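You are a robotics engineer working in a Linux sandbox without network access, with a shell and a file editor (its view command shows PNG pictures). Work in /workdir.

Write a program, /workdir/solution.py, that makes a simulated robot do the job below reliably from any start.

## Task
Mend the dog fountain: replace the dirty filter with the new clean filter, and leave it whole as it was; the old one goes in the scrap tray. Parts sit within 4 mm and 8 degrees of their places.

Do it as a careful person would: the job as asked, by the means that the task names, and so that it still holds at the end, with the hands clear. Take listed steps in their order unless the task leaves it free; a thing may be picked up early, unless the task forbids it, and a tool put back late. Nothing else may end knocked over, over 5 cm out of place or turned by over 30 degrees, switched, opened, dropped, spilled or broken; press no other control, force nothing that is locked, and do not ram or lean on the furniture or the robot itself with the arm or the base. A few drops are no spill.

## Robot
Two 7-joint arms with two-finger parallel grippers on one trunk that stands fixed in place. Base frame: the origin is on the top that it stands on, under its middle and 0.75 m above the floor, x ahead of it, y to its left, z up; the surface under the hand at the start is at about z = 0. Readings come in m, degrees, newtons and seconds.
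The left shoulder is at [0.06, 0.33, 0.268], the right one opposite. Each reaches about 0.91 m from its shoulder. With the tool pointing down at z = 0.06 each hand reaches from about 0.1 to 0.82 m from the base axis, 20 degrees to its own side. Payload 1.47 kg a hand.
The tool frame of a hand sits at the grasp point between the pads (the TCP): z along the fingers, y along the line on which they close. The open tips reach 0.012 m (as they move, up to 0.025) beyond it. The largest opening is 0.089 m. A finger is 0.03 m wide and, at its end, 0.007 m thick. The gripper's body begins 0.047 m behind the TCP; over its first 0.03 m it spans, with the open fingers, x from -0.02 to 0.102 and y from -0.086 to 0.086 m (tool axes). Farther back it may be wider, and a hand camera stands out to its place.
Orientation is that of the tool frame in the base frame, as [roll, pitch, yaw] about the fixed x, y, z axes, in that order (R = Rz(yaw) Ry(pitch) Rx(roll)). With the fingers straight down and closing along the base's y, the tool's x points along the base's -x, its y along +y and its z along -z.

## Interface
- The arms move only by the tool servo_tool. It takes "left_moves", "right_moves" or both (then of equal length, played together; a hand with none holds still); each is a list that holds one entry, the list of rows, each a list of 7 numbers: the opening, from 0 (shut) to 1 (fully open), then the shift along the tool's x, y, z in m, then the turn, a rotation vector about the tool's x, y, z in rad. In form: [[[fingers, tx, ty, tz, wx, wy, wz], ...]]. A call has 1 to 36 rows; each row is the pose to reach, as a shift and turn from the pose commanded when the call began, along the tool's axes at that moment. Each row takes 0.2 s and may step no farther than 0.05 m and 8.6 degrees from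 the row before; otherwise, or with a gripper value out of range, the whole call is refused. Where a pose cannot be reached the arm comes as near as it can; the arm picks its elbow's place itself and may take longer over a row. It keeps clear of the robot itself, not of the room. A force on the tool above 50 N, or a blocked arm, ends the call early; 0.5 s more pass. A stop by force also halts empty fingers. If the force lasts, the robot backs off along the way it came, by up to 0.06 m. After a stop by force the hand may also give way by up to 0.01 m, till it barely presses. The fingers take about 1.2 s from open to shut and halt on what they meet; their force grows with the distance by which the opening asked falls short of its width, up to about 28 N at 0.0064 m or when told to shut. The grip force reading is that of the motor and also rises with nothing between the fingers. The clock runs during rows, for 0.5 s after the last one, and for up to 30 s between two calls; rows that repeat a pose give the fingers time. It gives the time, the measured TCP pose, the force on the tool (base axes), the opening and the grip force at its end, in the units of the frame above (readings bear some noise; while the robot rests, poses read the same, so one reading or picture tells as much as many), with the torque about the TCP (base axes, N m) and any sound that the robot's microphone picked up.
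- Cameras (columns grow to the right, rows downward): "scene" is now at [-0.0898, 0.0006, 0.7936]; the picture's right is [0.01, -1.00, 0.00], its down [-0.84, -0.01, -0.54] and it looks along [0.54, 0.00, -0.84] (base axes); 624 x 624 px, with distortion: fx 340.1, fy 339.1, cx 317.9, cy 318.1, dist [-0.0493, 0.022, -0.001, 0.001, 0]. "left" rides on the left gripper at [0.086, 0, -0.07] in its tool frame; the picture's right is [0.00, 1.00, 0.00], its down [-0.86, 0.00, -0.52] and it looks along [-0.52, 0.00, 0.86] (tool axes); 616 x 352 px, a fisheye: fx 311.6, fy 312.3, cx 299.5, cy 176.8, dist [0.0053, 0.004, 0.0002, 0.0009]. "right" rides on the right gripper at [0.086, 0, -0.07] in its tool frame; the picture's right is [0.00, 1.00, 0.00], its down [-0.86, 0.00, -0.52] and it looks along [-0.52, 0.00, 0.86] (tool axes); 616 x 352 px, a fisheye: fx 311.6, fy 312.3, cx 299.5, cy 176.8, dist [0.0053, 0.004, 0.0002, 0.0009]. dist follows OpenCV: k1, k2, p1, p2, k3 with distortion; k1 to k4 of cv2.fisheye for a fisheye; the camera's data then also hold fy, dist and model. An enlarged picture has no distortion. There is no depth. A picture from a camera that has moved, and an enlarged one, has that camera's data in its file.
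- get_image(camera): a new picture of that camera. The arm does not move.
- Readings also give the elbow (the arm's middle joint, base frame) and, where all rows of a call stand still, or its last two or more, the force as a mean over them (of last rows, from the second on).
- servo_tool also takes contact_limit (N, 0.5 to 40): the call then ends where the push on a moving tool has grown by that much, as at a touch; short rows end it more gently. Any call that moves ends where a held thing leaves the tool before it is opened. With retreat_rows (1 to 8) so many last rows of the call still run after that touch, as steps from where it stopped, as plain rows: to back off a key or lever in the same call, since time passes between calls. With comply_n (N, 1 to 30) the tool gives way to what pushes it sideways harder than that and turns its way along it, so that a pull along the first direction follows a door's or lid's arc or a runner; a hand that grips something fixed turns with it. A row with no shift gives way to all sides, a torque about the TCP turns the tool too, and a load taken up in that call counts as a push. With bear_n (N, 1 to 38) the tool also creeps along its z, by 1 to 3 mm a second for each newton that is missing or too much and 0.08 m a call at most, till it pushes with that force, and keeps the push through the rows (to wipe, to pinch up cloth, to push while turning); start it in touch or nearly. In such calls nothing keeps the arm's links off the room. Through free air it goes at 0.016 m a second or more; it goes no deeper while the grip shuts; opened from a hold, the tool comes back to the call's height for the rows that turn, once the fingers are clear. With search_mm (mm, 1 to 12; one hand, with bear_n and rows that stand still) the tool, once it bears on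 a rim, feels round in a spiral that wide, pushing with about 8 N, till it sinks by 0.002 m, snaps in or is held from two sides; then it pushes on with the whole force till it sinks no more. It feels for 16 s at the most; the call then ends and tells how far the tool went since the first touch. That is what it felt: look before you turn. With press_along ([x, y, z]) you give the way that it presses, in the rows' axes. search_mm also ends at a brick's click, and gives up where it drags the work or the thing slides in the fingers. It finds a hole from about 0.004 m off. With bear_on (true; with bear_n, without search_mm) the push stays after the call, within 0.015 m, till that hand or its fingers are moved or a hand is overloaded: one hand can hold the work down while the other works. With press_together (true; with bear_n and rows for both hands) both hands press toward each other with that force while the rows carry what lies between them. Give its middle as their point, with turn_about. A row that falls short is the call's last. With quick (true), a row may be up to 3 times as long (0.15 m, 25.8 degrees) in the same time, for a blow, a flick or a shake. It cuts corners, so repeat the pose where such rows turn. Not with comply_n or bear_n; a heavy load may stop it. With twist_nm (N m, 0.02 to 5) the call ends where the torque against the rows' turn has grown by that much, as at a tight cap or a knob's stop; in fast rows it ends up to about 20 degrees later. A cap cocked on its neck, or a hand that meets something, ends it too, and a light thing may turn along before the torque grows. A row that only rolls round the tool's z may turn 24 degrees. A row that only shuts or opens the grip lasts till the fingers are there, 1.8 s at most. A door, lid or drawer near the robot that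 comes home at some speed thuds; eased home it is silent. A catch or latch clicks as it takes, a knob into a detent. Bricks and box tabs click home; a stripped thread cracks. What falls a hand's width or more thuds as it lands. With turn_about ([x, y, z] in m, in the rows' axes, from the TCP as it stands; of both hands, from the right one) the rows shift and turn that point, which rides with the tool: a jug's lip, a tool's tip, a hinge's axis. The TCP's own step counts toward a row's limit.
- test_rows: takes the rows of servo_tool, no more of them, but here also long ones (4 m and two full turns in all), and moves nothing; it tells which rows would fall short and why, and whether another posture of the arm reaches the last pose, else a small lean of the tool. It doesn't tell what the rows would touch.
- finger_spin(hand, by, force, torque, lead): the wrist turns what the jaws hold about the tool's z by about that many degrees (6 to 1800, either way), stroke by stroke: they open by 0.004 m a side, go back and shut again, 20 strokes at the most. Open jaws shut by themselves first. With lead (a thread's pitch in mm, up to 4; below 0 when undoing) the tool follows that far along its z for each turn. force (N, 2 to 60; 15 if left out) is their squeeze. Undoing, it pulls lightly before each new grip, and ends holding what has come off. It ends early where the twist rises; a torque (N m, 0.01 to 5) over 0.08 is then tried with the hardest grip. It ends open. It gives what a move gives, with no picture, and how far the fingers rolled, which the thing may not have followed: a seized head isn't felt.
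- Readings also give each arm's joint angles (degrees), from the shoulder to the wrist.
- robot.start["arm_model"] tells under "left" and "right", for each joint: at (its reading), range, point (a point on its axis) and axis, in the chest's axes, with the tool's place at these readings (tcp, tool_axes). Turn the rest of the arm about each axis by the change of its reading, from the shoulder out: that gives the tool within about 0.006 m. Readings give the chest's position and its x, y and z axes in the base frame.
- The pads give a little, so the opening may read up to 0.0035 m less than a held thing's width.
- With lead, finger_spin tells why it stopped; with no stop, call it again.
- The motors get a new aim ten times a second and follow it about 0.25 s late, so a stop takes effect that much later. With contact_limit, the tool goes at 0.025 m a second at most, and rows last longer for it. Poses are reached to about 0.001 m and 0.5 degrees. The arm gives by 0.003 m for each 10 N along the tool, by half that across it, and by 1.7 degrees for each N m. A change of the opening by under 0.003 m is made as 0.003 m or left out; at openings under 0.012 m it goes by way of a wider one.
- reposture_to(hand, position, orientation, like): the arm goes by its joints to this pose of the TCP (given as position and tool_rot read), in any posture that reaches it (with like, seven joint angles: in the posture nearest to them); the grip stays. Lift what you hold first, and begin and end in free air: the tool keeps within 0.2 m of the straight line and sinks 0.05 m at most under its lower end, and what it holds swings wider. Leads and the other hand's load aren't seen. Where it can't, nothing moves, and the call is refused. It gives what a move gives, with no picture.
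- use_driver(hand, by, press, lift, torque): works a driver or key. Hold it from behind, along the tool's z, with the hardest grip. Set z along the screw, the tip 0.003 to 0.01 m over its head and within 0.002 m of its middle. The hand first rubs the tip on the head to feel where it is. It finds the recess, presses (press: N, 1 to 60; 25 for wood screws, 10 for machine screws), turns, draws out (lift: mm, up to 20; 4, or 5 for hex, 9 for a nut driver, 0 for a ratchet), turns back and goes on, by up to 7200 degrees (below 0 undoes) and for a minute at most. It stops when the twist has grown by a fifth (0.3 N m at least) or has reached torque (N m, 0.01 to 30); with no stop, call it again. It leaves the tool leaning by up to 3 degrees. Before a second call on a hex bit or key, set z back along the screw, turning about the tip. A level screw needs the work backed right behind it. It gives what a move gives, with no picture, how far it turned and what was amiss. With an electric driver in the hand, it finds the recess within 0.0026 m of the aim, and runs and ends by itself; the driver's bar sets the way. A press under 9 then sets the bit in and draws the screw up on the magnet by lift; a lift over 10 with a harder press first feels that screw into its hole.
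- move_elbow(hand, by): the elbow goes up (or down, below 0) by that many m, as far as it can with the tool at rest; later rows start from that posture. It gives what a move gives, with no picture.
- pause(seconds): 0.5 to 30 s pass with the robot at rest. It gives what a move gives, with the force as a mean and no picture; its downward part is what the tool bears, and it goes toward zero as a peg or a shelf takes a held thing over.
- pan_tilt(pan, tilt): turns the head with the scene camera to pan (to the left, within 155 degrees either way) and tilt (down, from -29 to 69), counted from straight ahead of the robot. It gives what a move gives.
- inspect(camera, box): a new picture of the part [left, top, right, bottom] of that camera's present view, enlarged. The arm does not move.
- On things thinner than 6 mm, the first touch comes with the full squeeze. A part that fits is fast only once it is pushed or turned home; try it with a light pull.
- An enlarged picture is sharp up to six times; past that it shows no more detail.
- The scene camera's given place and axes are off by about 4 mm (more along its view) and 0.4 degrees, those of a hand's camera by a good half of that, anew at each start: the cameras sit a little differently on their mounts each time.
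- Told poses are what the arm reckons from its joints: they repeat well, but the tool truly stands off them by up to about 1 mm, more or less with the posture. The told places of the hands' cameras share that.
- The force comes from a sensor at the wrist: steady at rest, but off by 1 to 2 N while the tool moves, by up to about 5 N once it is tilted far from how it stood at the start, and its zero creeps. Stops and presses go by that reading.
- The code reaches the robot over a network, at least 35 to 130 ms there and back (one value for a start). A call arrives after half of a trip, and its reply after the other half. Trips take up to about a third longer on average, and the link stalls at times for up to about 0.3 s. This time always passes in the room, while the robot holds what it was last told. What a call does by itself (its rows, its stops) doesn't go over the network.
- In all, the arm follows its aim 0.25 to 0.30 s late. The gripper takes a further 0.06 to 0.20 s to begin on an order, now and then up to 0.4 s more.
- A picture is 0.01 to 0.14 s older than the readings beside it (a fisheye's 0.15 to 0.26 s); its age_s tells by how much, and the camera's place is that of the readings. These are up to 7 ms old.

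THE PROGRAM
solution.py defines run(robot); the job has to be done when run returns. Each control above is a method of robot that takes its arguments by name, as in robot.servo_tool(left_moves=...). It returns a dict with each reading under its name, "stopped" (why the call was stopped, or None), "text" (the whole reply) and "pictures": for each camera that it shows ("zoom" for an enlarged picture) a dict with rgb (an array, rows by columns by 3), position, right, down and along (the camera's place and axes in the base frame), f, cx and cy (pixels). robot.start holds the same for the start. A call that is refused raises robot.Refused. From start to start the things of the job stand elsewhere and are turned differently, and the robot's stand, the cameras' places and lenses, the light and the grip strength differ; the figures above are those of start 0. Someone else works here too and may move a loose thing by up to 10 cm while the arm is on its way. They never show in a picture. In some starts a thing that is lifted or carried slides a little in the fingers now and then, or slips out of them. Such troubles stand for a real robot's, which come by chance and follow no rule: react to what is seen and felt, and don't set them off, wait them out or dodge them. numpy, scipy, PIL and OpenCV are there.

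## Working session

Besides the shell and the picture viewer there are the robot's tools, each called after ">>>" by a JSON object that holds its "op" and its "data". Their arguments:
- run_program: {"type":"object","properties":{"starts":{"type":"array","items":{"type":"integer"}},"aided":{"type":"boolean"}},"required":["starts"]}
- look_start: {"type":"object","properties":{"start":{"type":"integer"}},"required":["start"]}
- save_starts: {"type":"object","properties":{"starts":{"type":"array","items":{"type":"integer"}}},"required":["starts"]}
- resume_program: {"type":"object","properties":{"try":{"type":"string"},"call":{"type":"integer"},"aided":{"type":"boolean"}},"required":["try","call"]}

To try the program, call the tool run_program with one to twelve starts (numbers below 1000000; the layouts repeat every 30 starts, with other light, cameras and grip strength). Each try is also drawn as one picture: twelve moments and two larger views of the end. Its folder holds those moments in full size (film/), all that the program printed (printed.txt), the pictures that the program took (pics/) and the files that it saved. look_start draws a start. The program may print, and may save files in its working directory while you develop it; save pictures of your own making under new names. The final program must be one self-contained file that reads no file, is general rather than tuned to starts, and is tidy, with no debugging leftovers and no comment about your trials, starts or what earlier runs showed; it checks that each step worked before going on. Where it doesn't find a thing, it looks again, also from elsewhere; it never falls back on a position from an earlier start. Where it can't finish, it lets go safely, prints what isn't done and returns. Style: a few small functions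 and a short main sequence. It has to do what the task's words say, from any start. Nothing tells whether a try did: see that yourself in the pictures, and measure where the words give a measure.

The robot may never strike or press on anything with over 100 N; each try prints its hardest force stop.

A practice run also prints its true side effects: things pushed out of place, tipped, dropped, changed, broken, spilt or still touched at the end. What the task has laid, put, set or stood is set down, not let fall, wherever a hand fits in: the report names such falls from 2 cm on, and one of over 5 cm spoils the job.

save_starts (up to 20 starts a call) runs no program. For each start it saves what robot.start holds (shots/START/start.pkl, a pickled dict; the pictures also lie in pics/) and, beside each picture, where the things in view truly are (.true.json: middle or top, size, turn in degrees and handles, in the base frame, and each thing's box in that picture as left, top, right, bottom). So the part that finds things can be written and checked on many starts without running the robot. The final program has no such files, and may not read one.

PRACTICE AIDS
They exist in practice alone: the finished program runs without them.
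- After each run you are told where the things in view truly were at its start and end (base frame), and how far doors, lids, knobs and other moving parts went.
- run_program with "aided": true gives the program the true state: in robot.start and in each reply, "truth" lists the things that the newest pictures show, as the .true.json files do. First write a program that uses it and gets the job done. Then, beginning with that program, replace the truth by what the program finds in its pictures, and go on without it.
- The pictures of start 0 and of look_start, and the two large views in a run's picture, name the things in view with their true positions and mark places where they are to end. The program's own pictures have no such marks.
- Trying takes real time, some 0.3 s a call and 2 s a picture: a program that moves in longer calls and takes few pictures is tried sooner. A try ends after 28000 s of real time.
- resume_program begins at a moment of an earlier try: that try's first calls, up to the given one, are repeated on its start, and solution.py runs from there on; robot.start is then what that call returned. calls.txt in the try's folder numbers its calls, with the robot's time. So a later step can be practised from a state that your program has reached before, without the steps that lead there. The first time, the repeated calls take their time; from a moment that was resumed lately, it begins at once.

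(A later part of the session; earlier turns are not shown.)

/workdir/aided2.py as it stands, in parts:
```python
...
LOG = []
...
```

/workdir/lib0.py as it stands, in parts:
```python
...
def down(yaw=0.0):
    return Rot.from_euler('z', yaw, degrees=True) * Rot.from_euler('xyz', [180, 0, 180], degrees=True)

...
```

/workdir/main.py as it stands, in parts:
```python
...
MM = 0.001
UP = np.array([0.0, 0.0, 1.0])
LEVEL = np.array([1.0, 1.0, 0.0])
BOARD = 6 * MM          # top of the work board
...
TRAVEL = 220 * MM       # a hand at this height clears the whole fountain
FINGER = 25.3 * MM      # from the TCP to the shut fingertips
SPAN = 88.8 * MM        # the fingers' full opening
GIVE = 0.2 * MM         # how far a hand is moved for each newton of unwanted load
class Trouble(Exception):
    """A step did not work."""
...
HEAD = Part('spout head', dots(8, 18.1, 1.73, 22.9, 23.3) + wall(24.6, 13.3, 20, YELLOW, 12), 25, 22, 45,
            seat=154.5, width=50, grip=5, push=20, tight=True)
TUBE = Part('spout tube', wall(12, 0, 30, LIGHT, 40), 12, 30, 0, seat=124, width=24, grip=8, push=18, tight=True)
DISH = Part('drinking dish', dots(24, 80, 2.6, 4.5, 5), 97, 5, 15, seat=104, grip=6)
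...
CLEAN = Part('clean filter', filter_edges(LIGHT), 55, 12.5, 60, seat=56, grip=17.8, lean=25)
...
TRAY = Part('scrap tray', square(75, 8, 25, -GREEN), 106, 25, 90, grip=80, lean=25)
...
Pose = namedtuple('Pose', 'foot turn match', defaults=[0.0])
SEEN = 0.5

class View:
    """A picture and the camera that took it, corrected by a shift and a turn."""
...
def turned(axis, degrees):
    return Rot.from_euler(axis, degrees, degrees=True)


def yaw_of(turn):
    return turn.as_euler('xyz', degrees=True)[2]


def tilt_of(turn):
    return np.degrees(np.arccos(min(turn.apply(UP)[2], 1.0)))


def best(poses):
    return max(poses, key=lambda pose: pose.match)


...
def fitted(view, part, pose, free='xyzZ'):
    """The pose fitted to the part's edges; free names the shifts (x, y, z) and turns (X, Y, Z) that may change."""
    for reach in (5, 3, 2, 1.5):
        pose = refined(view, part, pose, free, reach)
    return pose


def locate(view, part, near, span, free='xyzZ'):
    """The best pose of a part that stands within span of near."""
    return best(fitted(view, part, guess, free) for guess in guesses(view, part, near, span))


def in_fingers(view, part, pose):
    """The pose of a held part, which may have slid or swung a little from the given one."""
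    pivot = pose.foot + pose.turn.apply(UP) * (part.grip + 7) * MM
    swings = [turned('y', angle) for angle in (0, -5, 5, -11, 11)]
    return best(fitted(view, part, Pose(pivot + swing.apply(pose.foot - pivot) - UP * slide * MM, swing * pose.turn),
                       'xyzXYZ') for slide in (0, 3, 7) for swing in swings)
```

```bash
cd /workdir && cp main.py part1.py && sed -i 's/^SEEN = 0.5/SEEN = 0.45/' part1.py && cat > part2.py <<'E'


# ------------------------------------------------------------------------------------------------- moving

def attitude(lean=0.0):
    """Fingers down and closing along y, with the hand's camera on the robot's side and raised by lean."""
    return turned('y', 180 + lean)


def grip_on(part, pose):
    """The tool's place and rotation for gripping a part that stands at pose."""
    turn = pose.turn * attitude(part.lean)
    aside = 4 * MM if part.lean else 0.0
    return pose.foot + pose.turn.apply(UP) * part.grip * MM + turn.apply([aside, 0, -FINGER]), turn


class Arm:
    """One arm with its camera; it keeps track of the pose last commanded and of what it holds."""

    def __init__(self, robot, side):
        self.robot, self.side, self.reply = robot, side, robot.start
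        self.outward = 1 if side == 'left' else -1
        self.place, self.turn = self.measured()
        self.opening = 1.0
        self.zero = np.zeros(3)
        self.camera = Pose(np.zeros(3), Rot.identity())  # how the camera is off, in the tool frame
        self.part = self.hold = None                     # the held part, and its pose in the tool frame

    def read(self, name):
        return np.array(self.reply[f'{self.side}_{name}'])

    def measured(self):
        return self.read('position'), Rot.from_euler('xyz', self.read('tool_rot'), degrees=True)

    def load(self):
        return self.read('wrist_force') - self.zero

    def look(self):
        turn = self.measured()[1]
        picture = self.robot.get_image(camera=self.side)['pictures'][self.side]
        return View(picture, turn.apply(self.camera.foot), turn * self.camera.turn * turn.inv())

    def play(self, shift, spin=np.zeros(3), count=1, rest=0, **options):
        """Shift and spin the tool (base axes) in count rows, then rest for some more."""
        whole = np.r_[self.turn.inv().apply(shift), self.turn.inv().apply(spin)]
        rows = [[self.opening, *(whole * min(row / count, 1)).tolist()] for row in range(1, count + rest + 1)]
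        self.reply = self.robot.servo_tool(**{self.side + '_moves': [rows]}, **options)
        self.place, self.turn = self.place + shift, Rot.from_rotvec(spin) * self.turn
        if self.reply['stopped']:
            self.place, self.turn = self.measured()
        if self.part and ('left the tool' in self.reply['text'] or abs(self.read('width') / MM - self.part.width) > 5):
            lost, self.part = self.part, None
            raise Trouble(f'the {lost.name} is not in the fingers')

    def go(self, place, turn=None, gently=False):
        """Move through free air, gently if something may be in the way; tells whether the tool got there."""
        turn = self.turn if turn is None else turn
        shift, spin = place - self.place, (turn * self.turn.inv()).as_rotvec()
        step, options = (4 * MM, {'contact_limit': 5}) if gently else (25 * MM, {})
        count = int(min(max(np.linalg.norm(shift) / step, np.degrees(np.linalg.norm(spin)) / 7) + 1, 35))
        self.play(shift, spin, count, rest=1, **options)
        if self.reply['stopped']:
            return False
        at, turned_to = self.measured()
        miss = np.linalg.norm(at - place)
        self.place = at if miss > MM else (at + place) / 2
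        if (turned_to * turn.inv()).magnitude() > np.radians(0.6):
            self.turn = turned_to
        if miss > 5 * MM and 'out of reach' in self.reply['text']:
            raise Trouble(f'the {self.side} arm cannot reach {np.round(place, 2)}')
        return True

    def travel(self, place, turn, over=TRAVEL):
        """Go up, across at a safe height and down."""
        over = max(over, place[2])
        for stop, stop_turn in ((self.place * LEVEL + UP * max(over, self.place[2]), self.turn),
                                (place * LEVEL + UP * over, turn), (place, turn)):
            there = np.linalg.norm(stop - self.place) < MM and (stop_turn * self.turn.inv()).magnitude() < 0.01
            if not there and not self.go(stop, stop_turn):
                raise Trouble(f'the {self.side} arm was stopped on its way')

    def fingers(self, width):
        self.opening = min(width / SPAN, 1.0)
        self.play(np.zeros(3))

    def tare(self):
        self.zero = self.read('wrist_force')

    def creep(self, distance, force):
        """Creep up or down, giving way to side loads; True after the distance, False on meeting the force."""
        way, start = np.sign(distance), self.read('position')[2]
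        for _ in range(int(abs(distance) / MM + force) + 4):
            load = self.load()
            if way * (self.read('position')[2] - start) >= abs(distance):
                return True
            if -way * load[2] >= force:
                break
            self.play(load * LEVEL * GIVE + way * UP * MM)
        return False

    def ease(self):
        """Give way until the hand bears next to nothing."""
        for _ in range(6):
            if np.linalg.norm(self.load()) > 2.5:
                self.play(self.load() * GIVE * [1, 1, 1.6])

    def held(self):
        """The pose of the held part."""
        place, turn = self.measured()
        return Pose(place + turn.apply(self.hold.foot), turn * self.hold.turn)

    def holds(self, part, pose):
        place, turn = self.measured()
        self.part, self.hold = part, Pose(turn.inv().apply(pose.foot - place), turn.inv() * pose.turn)

    def check_hold(self):
        """See how the part now sits in the fingers; they hide too much of the tube for that."""
        if self.part is not TUBE:
            pose = in_fingers(self.look(), self.part, self.held())
            LOG('hold', self.part, pose, self.held())
            if pose.match > SEEN:
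                self.holds(self.part, pose)

    def aim(self, foot, turn):
        """The tool's place and rotation that give the held part this pose."""
        tool_turn = turn * self.hold.turn.inv()
        return foot - tool_turn.apply(self.hold.foot), tool_turn

    def lower(self, height, force):
        """Lower the held part towards a height; tells whether it came to bear with the force."""
        while self.held().foot[2] > height - 4 * MM:
            gap = self.held().foot[2] - height - 4 * MM
            if gap > 2 * MM:
                self.go(self.place - UP * gap, gently=True)
            if not self.creep(-9 * MM, force):
                return True
        return False

    def let_go(self):
        """Open the fingers, where the part is borne, and rise clear of it."""
        self.ease()
        part, self.part = self.part, None
        self.fingers((part.width + 20) * MM)
        self.place, self.turn = self.measured()
        self.go(self.place + UP * 70 * MM)


# ------------------------------------------------------------------------------------------------ the job

class Bench:
    """The two arms, and what is known of the things on the board."""

    def __init__(self, robot):
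        self.robot, self.left, self.right = robot, Arm(robot, 'left'), Arm(robot, 'right')
        self.where = {}  # the last known pose of each part
        self.axis = np.array([0.36, 0.0, 0.0])

    def rest(self, arm):
        """Take a hand out of the way, to its own side of the fountain."""
        arm.travel(self.axis + [0.0, 0.3 * arm.outward, 0.27], attitude(), over=0.25)

    def sight(self, view, part, span, heights=(0.0,)):
        """Look for a part round its last known place, and note its pose if it is there."""
        last = self.where[part]
        if part is TUBE and last.foot[2] > DISH.seat * MM:  # white on steel: the dish under it shows better
            pose = locate(view, DISH, last.foot - UP * (TUBE.seat - DISH.seat) * MM, span)
            pose = Pose(pose.foot + UP * (TUBE.seat - DISH.seat) * MM, last.turn, pose.match)
        else:
            pose = best(locate(view, part, last.foot + UP * height, span) for height in heights)
            tilted = fitted(view, part, pose, 'xyzXYZ')
            if part is not TUBE and tilt_of(tilted.turn) > 3 and tilted.match > pose.match + 0.1:
                pose = tilted
        LOG('sight', part, pose, last)
        if pose.match < (0.75 if part is TUBE else SEEN):
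            return None
        twist = yaw_of(pose.turn) - yaw_of(last.turn)
        twist -= (twist + part.period / 2) % part.period - part.period / 2 if part.period else 0
        self.where[part] = Pose(pose.foot, pose.turn * turned('z', -twist), pose.match)
        return self.where[part]

    def hover(self, arm, part, yaw=0.0):
        """Find a part, from farther off if need be, and end with the hand over it; yaw: the part's at hand yaw 0."""
        for _ in range(4):
            last = self.where[part]
            place, turn = grip_on(part, Pose(last.foot, turned('z', yaw_of(last.turn) - yaw)))
            arm.travel(place + UP * 70 * MM, turn, over=max(TRAVEL, place[2] + 70 * MM))
            pose = self.sight(arm.look(), part, 0.12, (0.0, -5 * MM, 5 * MM)) or self.search(arm, part)
            if np.linalg.norm(pose.foot - last.foot) < 20 * MM:
                return pose
        raise Trouble(f'the {part.name} does not stay in one place')

    def search(self, arm, part):
        """Look for a part all over the hand's side of the board, at any height."""
        for aside in (0.2, 0.0, 0.38):
            middle = self.axis + [0.03, aside * arm.outward, 0.0]
            arm.travel(middle + [0.04, 0.0, 0.33], attitude(25))
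            last, self.where[part] = self.where[part], Pose(middle, self.where[part].turn)
            if self.sight(arm.look(), part, 0.22, np.arange(BOARD, part.seat * MM + 0.06, 0.015)):
                return self.where[part]
            self.where[part] = last
        raise Trouble(f'the {part.name} is not to be seen')

    def survey(self):
        """Find the fountain, the clean filter and the tray, and calibrate both hand cameras on the dish."""
        views = [View(picture) for picture in self.robot.start['pictures'].values()]
        for part, span, foot in ((HEAD, 0.3, HEAD.seat * MM), (CLEAN, 0.5, BOARD), (TRAY, 0.5, BOARD)):
            pose = best(locate(view, part, self.axis + UP * foot, span, 'xyZ') for view in views)
            self.where[part] = pose
            LOG('survey', part, pose, pose)
        self.axis = self.where[HEAD].foot * LEVEL
        for arm, other in ((self.right, self.left), (self.left, self.right)):
            self.rest(other)
            self.calibrate(arm)
        self.rest(self.right)

    def calibrate(self, arm):
        """Set the hand's camera so that the dish is level, at its height, and in one place from two sides."""
        rows, wanted = [], []
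        for yaw in (75 * arm.outward, 0):
            arm.travel(self.axis + UP * 0.25, turned('z', yaw) * attitude(25))
            view, turn = arm.look(), arm.measured()[1]
            dish = best(locate(view, DISH, self.axis + UP * (DISH.seat + off) * MM, 0.12) for off in (-10, -5, 0, 5, 10))
            dish = fitted(view, DISH, dish, 'xyzXYZ')
            LOG('calib', DISH, dish, dish)
            if dish.match < SEEN:
                raise Trouble('the fountain is not to be seen')
            tilt = Rot.from_rotvec(np.cross(dish.turn.apply(UP), UP))
            rows.append(np.c_[turn.as_matrix(), -np.eye(3)[:, :2]])
            wanted.append(UP * DISH.seat * MM - view.eye - tilt.apply(dish.foot - view.eye))
        found = np.linalg.lstsq(np.vstack(rows), np.hstack(wanted), rcond=None)[0]
        arm.camera = Pose(found[:3], turn.inv() * tilt * turn)
        self.axis = np.r_[found[3:], 0.0]
        print('camera', arm.side, np.round(found * 1000, 1), arm.camera.turn.as_rotvec(degrees=True).round(2))
E
echo
```

```text
(no output)
```

```bash
cd /workdir && ls && cat part1.py
```

```text
aided1.py
aided2.py
calib_db.pkl
calib_db.py
evalheld.py
evalstart.py
evalvis.py
geo.py
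geo2.py
lib0.py
lib1.py
main.py
mont.py
part1.py
part2.py
pics
polar.py
runs
shots
show.py
solution.py
start0
tunehead.py
vis.py
z1.py
"""Replace the filter of a dog fountain.

The spout, the dish and the strainer come off the fountain's stem and wait on the board, the dirty filter
goes in the scrap tray, and everything goes back on the stem over the clean filter. Every part is found by
fitting a model of its edges to the pictures, and is threaded and pushed home by feel.
"""
from collections import namedtuple
from dataclasses import dataclass

import cv2
import numpy as np
from scipy import ndimage
from scipy.optimize import least_squares
from scipy.spatial.transform import Rotation as Rot

MM = 0.001
UP = np.array([0.0, 0.0, 1.0])
LEVEL = np.array([1.0, 1.0, 0.0])

BOARD = 6 * MM          # top of the work board
STEM_TOP = 148 * MM     # the fountain's stem, over which the parts are threaded
SPIGOT_TOP = 164 * MM   # the tube's spigot, which takes the head
TRAVEL = 220 * MM       # a hand at this height clears the whole fountain
FINGER = 25.3 * MM      # from the TCP to the shut fingertips
SPAN = 88.8 * MM        # the fingers' full opening
GIVE = 0.2 * MM         # how far a hand is moved for each newton of unwanted load


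class Trouble(Exception):
    """A step did not work."""


# ---------------------------------------------------------------------------------------------- the parts

# Colour tones, as weights of red, green and blue.
LIGHT, GREEN, YELLOW = np.array([[0.33, 0.34, 0.33], [-0.5, 1, -0.5], [0.5, 0.5, -1]])


def round_about(count, phase=0.0):
    """Cosines and sines of count evenly spread directions."""
    angles = (np.arange(count) + phase) * 2 * np.pi / count
    return zip(np.cos(angles), np.sin(angles))


def wall(radius, low, top, tone, count, x=0.0, y=0.0):
    """Edge points of a round wall: x, y, low and top in mm, the outward normal, and the tone that rises inward."""
    return [[x + radius * c, y + radius * s, low, top, c, s, *tone] for c, s in round_about(count, 0.5)]


def dots(count, orbit, radius, low, top):
    """Edge points of a ring of dark dots."""
    return [edge for c, s in round_about(count) for edge in wall(radius, low, top, -LIGHT, 6, orbit * c, orbit * s)]


def spokes(count, radii, half, top, tone):
    """Edge points on both sides of radial bars."""
    return [[r * c - side * half * s, r * s + side * half * c, top, top, -side * s, side * c, *tone]
            for c, s in round_about(count) for r in radii for side in (-1, 1)]


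def square(half, low, top, tone):
    """Edge points of a square wall."""
    return [[half * c - along * s, half * s + along * c, low, top, c, s, *tone]
            for c, s in round_about(4) for along in np.linspace(-0.8, 0.8, 12) * half]


def filter_edges(tone):
    return wall(55.4, 0, 12.5, tone, 72) + wall(6.5, 26, 26, -LIGHT, 24) + spokes(6, (30, 38, 46), 1.7, 12.5, LIGHT)


@dataclass(frozen=True, eq=False)
class Part:
    """What a part looks like and how it is handled; mm, degrees and newtons."""
    name: str
    edges: list
    radius: float
    face: float         # height of its main outline over its foot
    period: float       # the turn after which it looks the same
    seat: float = 6     # height of its foot when it is in its place
    width: float = 32   # where it is gripped
    grip: float = 0     # height of the fingertips over its foot
    lean: float = 0     # of the hand; a lean lets the stem pass the palm
    push: float = 5     # what it takes to seat it
    tight: bool = False


HEAD = Part('spout head', dots(8, 18.1, 1.73, 22.9, 23.3) + wall(24.6, 13.3, 20, YELLOW, 12), 25, 22, 45,
            seat=154.5, width=50, grip=5, push=20, tight=True)
TUBE = Part('spout tube', wall(12, 0, 30, LIGHT, 40), 12, 30, 0, seat=124, width=24, grip=8, push=18, tight=True)
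DISH = Part('drinking dish', dots(24, 80, 2.6, 4.5, 5), 97, 5, 15, seat=104, grip=6)
STRAINER = Part('hair strainer', wall(59.7, 0, 4, GREEN, 72) + wall(6.5, 20, 20, -LIGHT, 24)
                + spokes(12, (44.5, 55.5), 1, 4, GREEN), 60, 4, 30, seat=82, grip=10, lean=25)
DIRTY = Part('dirty filter', filter_edges(YELLOW), 55, 12.5, 60, seat=56, grip=17.8, lean=25)
CLEAN = Part('clean filter', filter_edges(LIGHT), 55, 12.5, 60, seat=56, grip=17.8, lean=25)
BOWL = Part('bowl', wall(91.9, 97.5, 97.5, LIGHT, 96), 92, 97.5, 0, grip=120, lean=25)
TRAY = Part('scrap tray', square(75, 8, 25, -GREEN), 106, 25, 90, grip=80, lean=25)

# ------------------------------------------------------------------------------------------------- seeing

# foot: the middle of a part's underside; turn: its rotation; match: the share of its edges that a picture bears out.
Pose = namedtuple('Pose', 'foot turn match', defaults=[0.0])
SEEN = 0.45


class View:
    """A picture and the camera that took it, corrected by a shift and a turn."""

    def __init__(self, picture, shift=0.0, turn=Rot.identity()):
        self.lens, self.rgb = picture, picture['rgb'].astype(np.float32)
        self.eye = picture['position'] + shift
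        self.axes = turn.apply([picture['right'], picture['down'], picture['along']])

    def pixels(self, points):
        """Where points of the base frame lie in the picture."""
        lens, k = self.lens, self.lens['dist']
        x, y, z = np.moveaxis((points - self.eye) @ self.axes.T, -1, 0)
        off_axis = np.hypot(x, y) + 1e-12
        angle = np.arctan2(off_axis, z)
        if lens['model'] == 'fisheye':
            x, y = np.array([x, y]) * angle * np.polyval([*k[::-1], 1], angle ** 2) / off_axis
        else:
            x, y = np.array([x, y]) * np.tan(np.minimum(angle, 1.1)) / off_axis
            rr = x * x + y * y
            scale = np.polyval([k[4], k[1], k[0], 1], rr) + 2 * (k[2] * y + k[3] * x)
            x, y = x * scale + k[3] * rr, y * scale + k[2] * rr
        return np.stack([lens['f'] * x + lens['cx'], lens['fy'] * y + lens['cy']], -1)

    def colours(self, pixels):
        """The colours at a 2-d array of pixel places, NaN outside the picture."""
        return cv2.remap(self.rgb, pixels.astype(np.float32), None, cv2.INTER_LINEAR, borderValue=(np.nan,) * 3)


def turned(axis, degrees):
    return Rot.from_euler(axis, degrees, degrees=True)


def yaw_of(turn):
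    return turn.as_euler('xyz', degrees=True)[2]


def tilt_of(turn):
    return np.degrees(np.arccos(min(turn.apply(UP)[2], 1.0)))


def best(poses):
    return max(poses, key=lambda pose: pose.match)


def guesses(view, part, near, span):
    """The three level poses within span of near, and as high, at which the part's main outline matches best."""
    edges = np.array([edge for edge in part.edges if abs(edge[3] - part.face) < 4])
    step = float(np.clip(part.radius / 35, 1, 1.5))
    size, border = 2 * int(span / MM / step) + 1, int(part.radius / step) + 2
    line = (np.arange(size + 2 * border) - size // 2 - border) * step * MM
    feet = near + np.stack(np.meshgrid(line, line, 0.0, indexing='ij'), -1)[:, :, 0]
    image = cv2.GaussianBlur(view.colours(view.pixels(feet + UP * part.face * MM)), None, 0.9)
    tones, tone_of = np.unique(edges[:, 6:], axis=0, return_inverse=True)
    slopes = np.array([np.gradient(image @ tone) / (image.mean(-1) + 30) for tone in tones], np.float32)
    slopes = np.nan_to_num(slopes / (np.linalg.norm(slopes, axis=1, keepdims=True) + 0.02))
    yaws = np.linspace(-0.5, 0.5, int(np.radians(part.period) * part.radius / step / 2) + 2)[1:] * part.period
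    scores = np.zeros((len(yaws), size, size), np.float32)
    for score, yaw in zip(scores, yaws):
        spin = turned('z', yaw).as_matrix()[:2, :2].T
        cells = np.rint(edges[:, :2] @ spin / step).astype(int) + border
        for (i, j), (nx, ny), tone in zip(cells, (edges[:, 4:6] @ spin).tolist(), tone_of.ravel()):
            score -= nx * slopes[tone, 0, i:i + size, j:j + size] + ny * slopes[tone, 1, i:i + size, j:j + size]
    top = scores.max(0)
    peaks = np.argwhere(top == ndimage.maximum_filter(top, 7))
    peaks = peaks[np.argsort(-top[tuple(peaks.T)])[:3]]
    return [Pose(feet[i + border, j + border], turned('z', yaws[scores[:, i, j].argmax()])) for i, j in peaks]


def edge_offsets(view, pixels, normals, tones, reach):
    """How many pixels along each normal the edge of that tone lies, and how clear it is (0 to 1)."""
    along = np.arange(-reach - 1.5, reach + 1.6, 0.5)
    colours = view.colours(pixels[:, None] + along[:, None] * normals[:, None])
    level = np.einsum('nsc,nc->ns', colours, tones)
    fall = np.nan_to_num((level[:, :-4] - level[:, 4:]) / (colours.mean((1, 2))[:, None] + 30))
    along = along[2:-2]
    at = 1 + np.argmax((np.cbrt(fall) * (1 - 0.3 * (along / reach) ** 2))[:, 1:-1], axis=1)
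    before, peak, after = (fall[np.arange(len(at)), at + k] for k in (-1, 0, 1))
    between = np.clip((after - before) / np.maximum(2 * peak - before - after, 1e-6), -2, 2)
    return along[at] + 0.25 * between, np.clip(peak / 0.04 - 0.3, 0, 1)


def refined(view, part, pose, free, reach):
    """One round of fitting a pose to the edges that lie within reach pixels of it."""
    edges = np.array(part.edges)
    axes = np.eye(6)[['xyzXYZ'.index(name) for name in free]]
    eye = pose.turn.inv().apply(view.eye - pose.foot) / MM
    facing = ((eye[:2] - edges[:, :2]) * edges[:, 4:6]).sum(1) > 0
    points = np.c_[edges[:, :2], np.where(facing, edges[:, 2], edges[:, 3])] * MM

    def changed(change):
        shift, spin = np.split(change @ axes, 2)
        return pose.foot + shift * MM, Rot.from_rotvec(spin, degrees=True) * pose.turn

    def gaps(change):
        foot, turn = changed(change)
        return ((view.pixels(foot + turn.apply(points)) - pixels) * normals).sum(1) - offsets

    pixels = view.pixels(pose.foot + pose.turn.apply(points))
    tangents = view.pixels(pose.foot + pose.turn.apply(points + np.cross(UP, edges[:, 4:7] * LEVEL) * 1e-5)) - pixels
    normals = tangents[:, ::-1] * [-1, 1] / np.linalg.norm(tangents, axis=1, keepdims=True)
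    offsets, clear = edge_offsets(view, pixels, normals, edges[:, 6:], reach)
    change = least_squares(lambda change: np.r_[clear * gaps(change), 0.05 * change], np.zeros(len(free)),
                           loss='cauchy', f_scale=reach / 6, max_nfev=12).x
    return Pose(*changed(change), np.mean(clear * (abs(gaps(change)) < 0.9)))


def fitted(view, part, pose, free='xyzZ'):
    """The pose fitted to the part's edges; free names the shifts (x, y, z) and turns (X, Y, Z) that may change."""
    for reach in (5, 3, 2, 1.5):
        pose = refined(view, part, pose, free, reach)
    return pose


def locate(view, part, near, span, free='xyzZ'):
    """The best pose of a part that stands within span of near."""
    return best(fitted(view, part, guess, free) for guess in guesses(view, part, near, span))


def in_fingers(view, part, pose):
    """The pose of a held part, which may have slid or swung a little from the given one."""
    pivot = pose.foot + pose.turn.apply(UP) * (part.grip + 7) * MM
    swings = [turned('y', angle) for angle in (0, -5, 5, -11, 11)]
    return best(fitted(view, part, Pose(pivot + swing.apply(pose.foot - pivot) - UP * slide * MM, swing * pose.turn),
                       'xyzXYZ') for slide in (0, 3, 7) for swing in swings)
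```

```bash
cd /workdir && cat part2.py
```

```text
# ------------------------------------------------------------------------------------------------- moving

def attitude(lean=0.0):
    """Fingers down and closing along y, with the hand's camera on the robot's side and raised by lean."""
    return turned('y', 180 + lean)


def grip_on(part, pose):
    """The tool's place and rotation for gripping a part that stands at pose."""
    turn = pose.turn * attitude(part.lean)
    aside = 4 * MM if part.lean else 0.0
    return pose.foot + pose.turn.apply(UP) * part.grip * MM + turn.apply([aside, 0, -FINGER]), turn


class Arm:
    """One arm with its camera; it keeps track of the pose last commanded and of what it holds."""

    def __init__(self, robot, side):
        self.robot, self.side, self.reply = robot, side, robot.start
        self.outward = 1 if side == 'left' else -1
        self.place, self.turn = self.measured()
        self.opening = 1.0
        self.zero = np.zeros(3)
        self.camera = Pose(np.zeros(3), Rot.identity())  # how the camera is off, in the tool frame
        self.part = self.hold = None                     # the held part, and its pose in the tool frame

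    def read(self, name):
        return np.array(self.reply[f'{self.side}_{name}'])

    def measured(self):
        return self.read('position'), Rot.from_euler('xyz', self.read('tool_rot'), degrees=True)

    def load(self):
        return self.read('wrist_force') - self.zero

    def look(self):
        turn = self.measured()[1]
        picture = self.robot.get_image(camera=self.side)['pictures'][self.side]
        return View(picture, turn.apply(self.camera.foot), turn * self.camera.turn * turn.inv())

    def play(self, shift, spin=np.zeros(3), count=1, rest=0, **options):
        """Shift and spin the tool (base axes) in count rows, then rest for some more."""
        whole = np.r_[self.turn.inv().apply(shift), self.turn.inv().apply(spin)]
        rows = [[self.opening, *(whole * min(row / count, 1)).tolist()] for row in range(1, count + rest + 1)]
        self.reply = self.robot.servo_tool(**{self.side + '_moves': [rows]}, **options)
        self.place, self.turn = self.place + shift, Rot.from_rotvec(spin) * self.turn
        if self.reply['stopped']:
            self.place, self.turn = self.measured()
        if self.part and ('left the tool' in self.reply['text'] or abs(self.read('width') / MM - self.part.width) > 5):
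            lost, self.part = self.part, None
            raise Trouble(f'the {lost.name} is not in the fingers')

    def go(self, place, turn=None, gently=False):
        """Move through free air, gently if something may be in the way; tells whether the tool got there."""
        turn = self.turn if turn is None else turn
        shift, spin = place - self.place, (turn * self.turn.inv()).as_rotvec()
        step, options = (4 * MM, {'contact_limit': 5}) if gently else (25 * MM, {})
        count = int(min(max(np.linalg.norm(shift) / step, np.degrees(np.linalg.norm(spin)) / 7) + 1, 35))
        self.play(shift, spin, count, rest=1, **options)
        if self.reply['stopped']:
            return False
        at, turned_to = self.measured()
        miss = np.linalg.norm(at - place)
        self.place = at if miss > MM else (at + place) / 2
        if (turned_to * turn.inv()).magnitude() > np.radians(0.6):
            self.turn = turned_to
        if miss > 5 * MM and 'out of reach' in self.reply['text']:
            raise Trouble(f'the {self.side} arm cannot reach {np.round(place, 2)}')
        return True

    def travel(self, place, turn, over=TRAVEL):
        """Go up, across at a safe height and down."""
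        over = max(over, place[2])
        for stop, stop_turn in ((self.place * LEVEL + UP * max(over, self.place[2]), self.turn),
                                (place * LEVEL + UP * over, turn), (place, turn)):
            there = np.linalg.norm(stop - self.place) < MM and (stop_turn * self.turn.inv()).magnitude() < 0.01
            if not there and not self.go(stop, stop_turn):
                raise Trouble(f'the {self.side} arm was stopped on its way')

    def fingers(self, width):
        self.opening = min(width / SPAN, 1.0)
        self.play(np.zeros(3))

    def tare(self):
        self.zero = self.read('wrist_force')

    def creep(self, distance, force):
        """Creep up or down, giving way to side loads; True after the distance, False on meeting the force."""
        way, start = np.sign(distance), self.read('position')[2]
        for _ in range(int(abs(distance) / MM + force) + 4):
            load = self.load()
            if way * (self.read('position')[2] - start) >= abs(distance):
                return True
            if -way * load[2] >= force:
                break
            self.play(load * LEVEL * GIVE + way * UP * MM)
        return False

    def ease(self):
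        """Give way until the hand bears next to nothing."""
        for _ in range(6):
            if np.linalg.norm(self.load()) > 2.5:
                self.play(self.load() * GIVE * [1, 1, 1.6])

    def held(self):
        """The pose of the held part."""
        place, turn = self.measured()
        return Pose(place + turn.apply(self.hold.foot), turn * self.hold.turn)

    def holds(self, part, pose):
        place, turn = self.measured()
        self.part, self.hold = part, Pose(turn.inv().apply(pose.foot - place), turn.inv() * pose.turn)

    def check_hold(self):
        """See how the part now sits in the fingers; they hide too much of the tube for that."""
        if self.part is not TUBE:
            pose = in_fingers(self.look(), self.part, self.held())
            LOG('hold', self.part, pose, self.held())
            if pose.match > SEEN:
                self.holds(self.part, pose)

    def aim(self, foot, turn):
        """The tool's place and rotation that give the held part this pose."""
        tool_turn = turn * self.hold.turn.inv()
        return foot - tool_turn.apply(self.hold.foot), tool_turn

    def lower(self, height, force):
        """Lower the held part towards a height; tells whether it came to bear with the force."""
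        while self.held().foot[2] > height - 4 * MM:
            gap = self.held().foot[2] - height - 4 * MM
            if gap > 2 * MM:
                self.go(self.place - UP * gap, gently=True)
            if not self.creep(-9 * MM, force):
                return True
        return False

    def let_go(self):
        """Open the fingers, where the part is borne, and rise clear of it."""
        self.ease()
        part, self.part = self.part, None
        self.fingers((part.width + 20) * MM)
        self.place, self.turn = self.measured()
        self.go(self.place + UP * 70 * MM)


# ------------------------------------------------------------------------------------------------ the job

class Bench:
    """The two arms, and what is known of the things on the board."""

    def __init__(self, robot):
        self.robot, self.left, self.right = robot, Arm(robot, 'left'), Arm(robot, 'right')
        self.where = {}  # the last known pose of each part
        self.axis = np.array([0.36, 0.0, 0.0])

    def rest(self, arm):
        """Take a hand out of the way, to its own side of the fountain."""
        arm.travel(self.axis + [0.0, 0.3 * arm.outward, 0.27], attitude(), over=0.25)

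    def sight(self, view, part, span, heights=(0.0,)):
        """Look for a part round its last known place, and note its pose if it is there."""
        last = self.where[part]
        if part is TUBE and last.foot[2] > DISH.seat * MM:  # white on steel: the dish under it shows better
            pose = locate(view, DISH, last.foot - UP * (TUBE.seat - DISH.seat) * MM, span)
            pose = Pose(pose.foot + UP * (TUBE.seat - DISH.seat) * MM, last.turn, pose.match)
        else:
            pose = best(locate(view, part, last.foot + UP * height, span) for height in heights)
            tilted = fitted(view, part, pose, 'xyzXYZ')
            if part is not TUBE and tilt_of(tilted.turn) > 3 and tilted.match > pose.match + 0.1:
                pose = tilted
        LOG('sight', part, pose, last)
        if pose.match < (0.75 if part is TUBE else SEEN):
            return None
        twist = yaw_of(pose.turn) - yaw_of(last.turn)
        twist -= (twist + part.period / 2) % part.period - part.period / 2 if part.period else 0
        self.where[part] = Pose(pose.foot, pose.turn * turned('z', -twist), pose.match)
        return self.where[part]

    def hover(self, arm, part, yaw=0.0):
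        """Find a part, from farther off if need be, and end with the hand over it; yaw: the part's at hand yaw 0."""
        for _ in range(4):
            last = self.where[part]
            place, turn = grip_on(part, Pose(last.foot, turned('z', yaw_of(last.turn) - yaw)))
            arm.travel(place + UP * 70 * MM, turn, over=max(TRAVEL, place[2] + 70 * MM))
            pose = self.sight(arm.look(), part, 0.12, (0.0, -5 * MM, 5 * MM)) or self.search(arm, part)
            if np.linalg.norm(pose.foot - last.foot) < 20 * MM:
                return pose
        raise Trouble(f'the {part.name} does not stay in one place')

    def search(self, arm, part):
        """Look for a part all over the hand's side of the board, at any height."""
        for aside in (0.2, 0.0, 0.38):
            middle = self.axis + [0.03, aside * arm.outward, 0.0]
            arm.travel(middle + [0.04, 0.0, 0.33], attitude(25))
            last, self.where[part] = self.where[part], Pose(middle, self.where[part].turn)
            if self.sight(arm.look(), part, 0.22, np.arange(BOARD, part.seat * MM + 0.06, 0.015)):
                return self.where[part]
            self.where[part] = last
        raise Trouble(f'the {part.name} is not to be seen')

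    def survey(self):
        """Find the fountain, the clean filter and the tray, and calibrate both hand cameras on the dish."""
        views = [View(picture) for picture in self.robot.start['pictures'].values()]
        for part, span, foot in ((HEAD, 0.3, HEAD.seat * MM), (CLEAN, 0.5, BOARD), (TRAY, 0.5, BOARD)):
            pose = best(locate(view, part, self.axis + UP * foot, span, 'xyZ') for view in views)
            self.where[part] = pose
            LOG('survey', part, pose, pose)
        self.axis = self.where[HEAD].foot * LEVEL
        for arm, other in ((self.right, self.left), (self.left, self.right)):
            self.rest(other)
            self.calibrate(arm)
        self.rest(self.right)

    def calibrate(self, arm):
        """Set the hand's camera so that the dish is level, at its height, and in one place from two sides."""
        rows, wanted = [], []
        for yaw in (75 * arm.outward, 0):
            arm.travel(self.axis + UP * 0.25, turned('z', yaw) * attitude(25))
            view, turn = arm.look(), arm.measured()[1]
            dish = best(locate(view, DISH, self.axis + UP * (DISH.seat + off) * MM, 0.12) for off in (-10, -5, 0, 5, 10))
            dish = fitted(view, DISH, dish, 'xyzXYZ')
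            LOG('calib', DISH, dish, dish)
            if dish.match < SEEN:
                raise Trouble('the fountain is not to be seen')
            tilt = Rot.from_rotvec(np.cross(dish.turn.apply(UP), UP))
            rows.append(np.c_[turn.as_matrix(), -np.eye(3)[:, :2]])
            wanted.append(UP * DISH.seat * MM - view.eye - tilt.apply(dish.foot - view.eye))
        found = np.linalg.lstsq(np.vstack(rows), np.hstack(wanted), rcond=None)[0]
        arm.camera = Pose(found[:3], turn.inv() * tilt * turn)
        self.axis = np.r_[found[3:], 0.0]
        print('camera', arm.side, np.round(found * 1000, 1), arm.camera.turn.as_rotvec(degrees=True).round(2))
```

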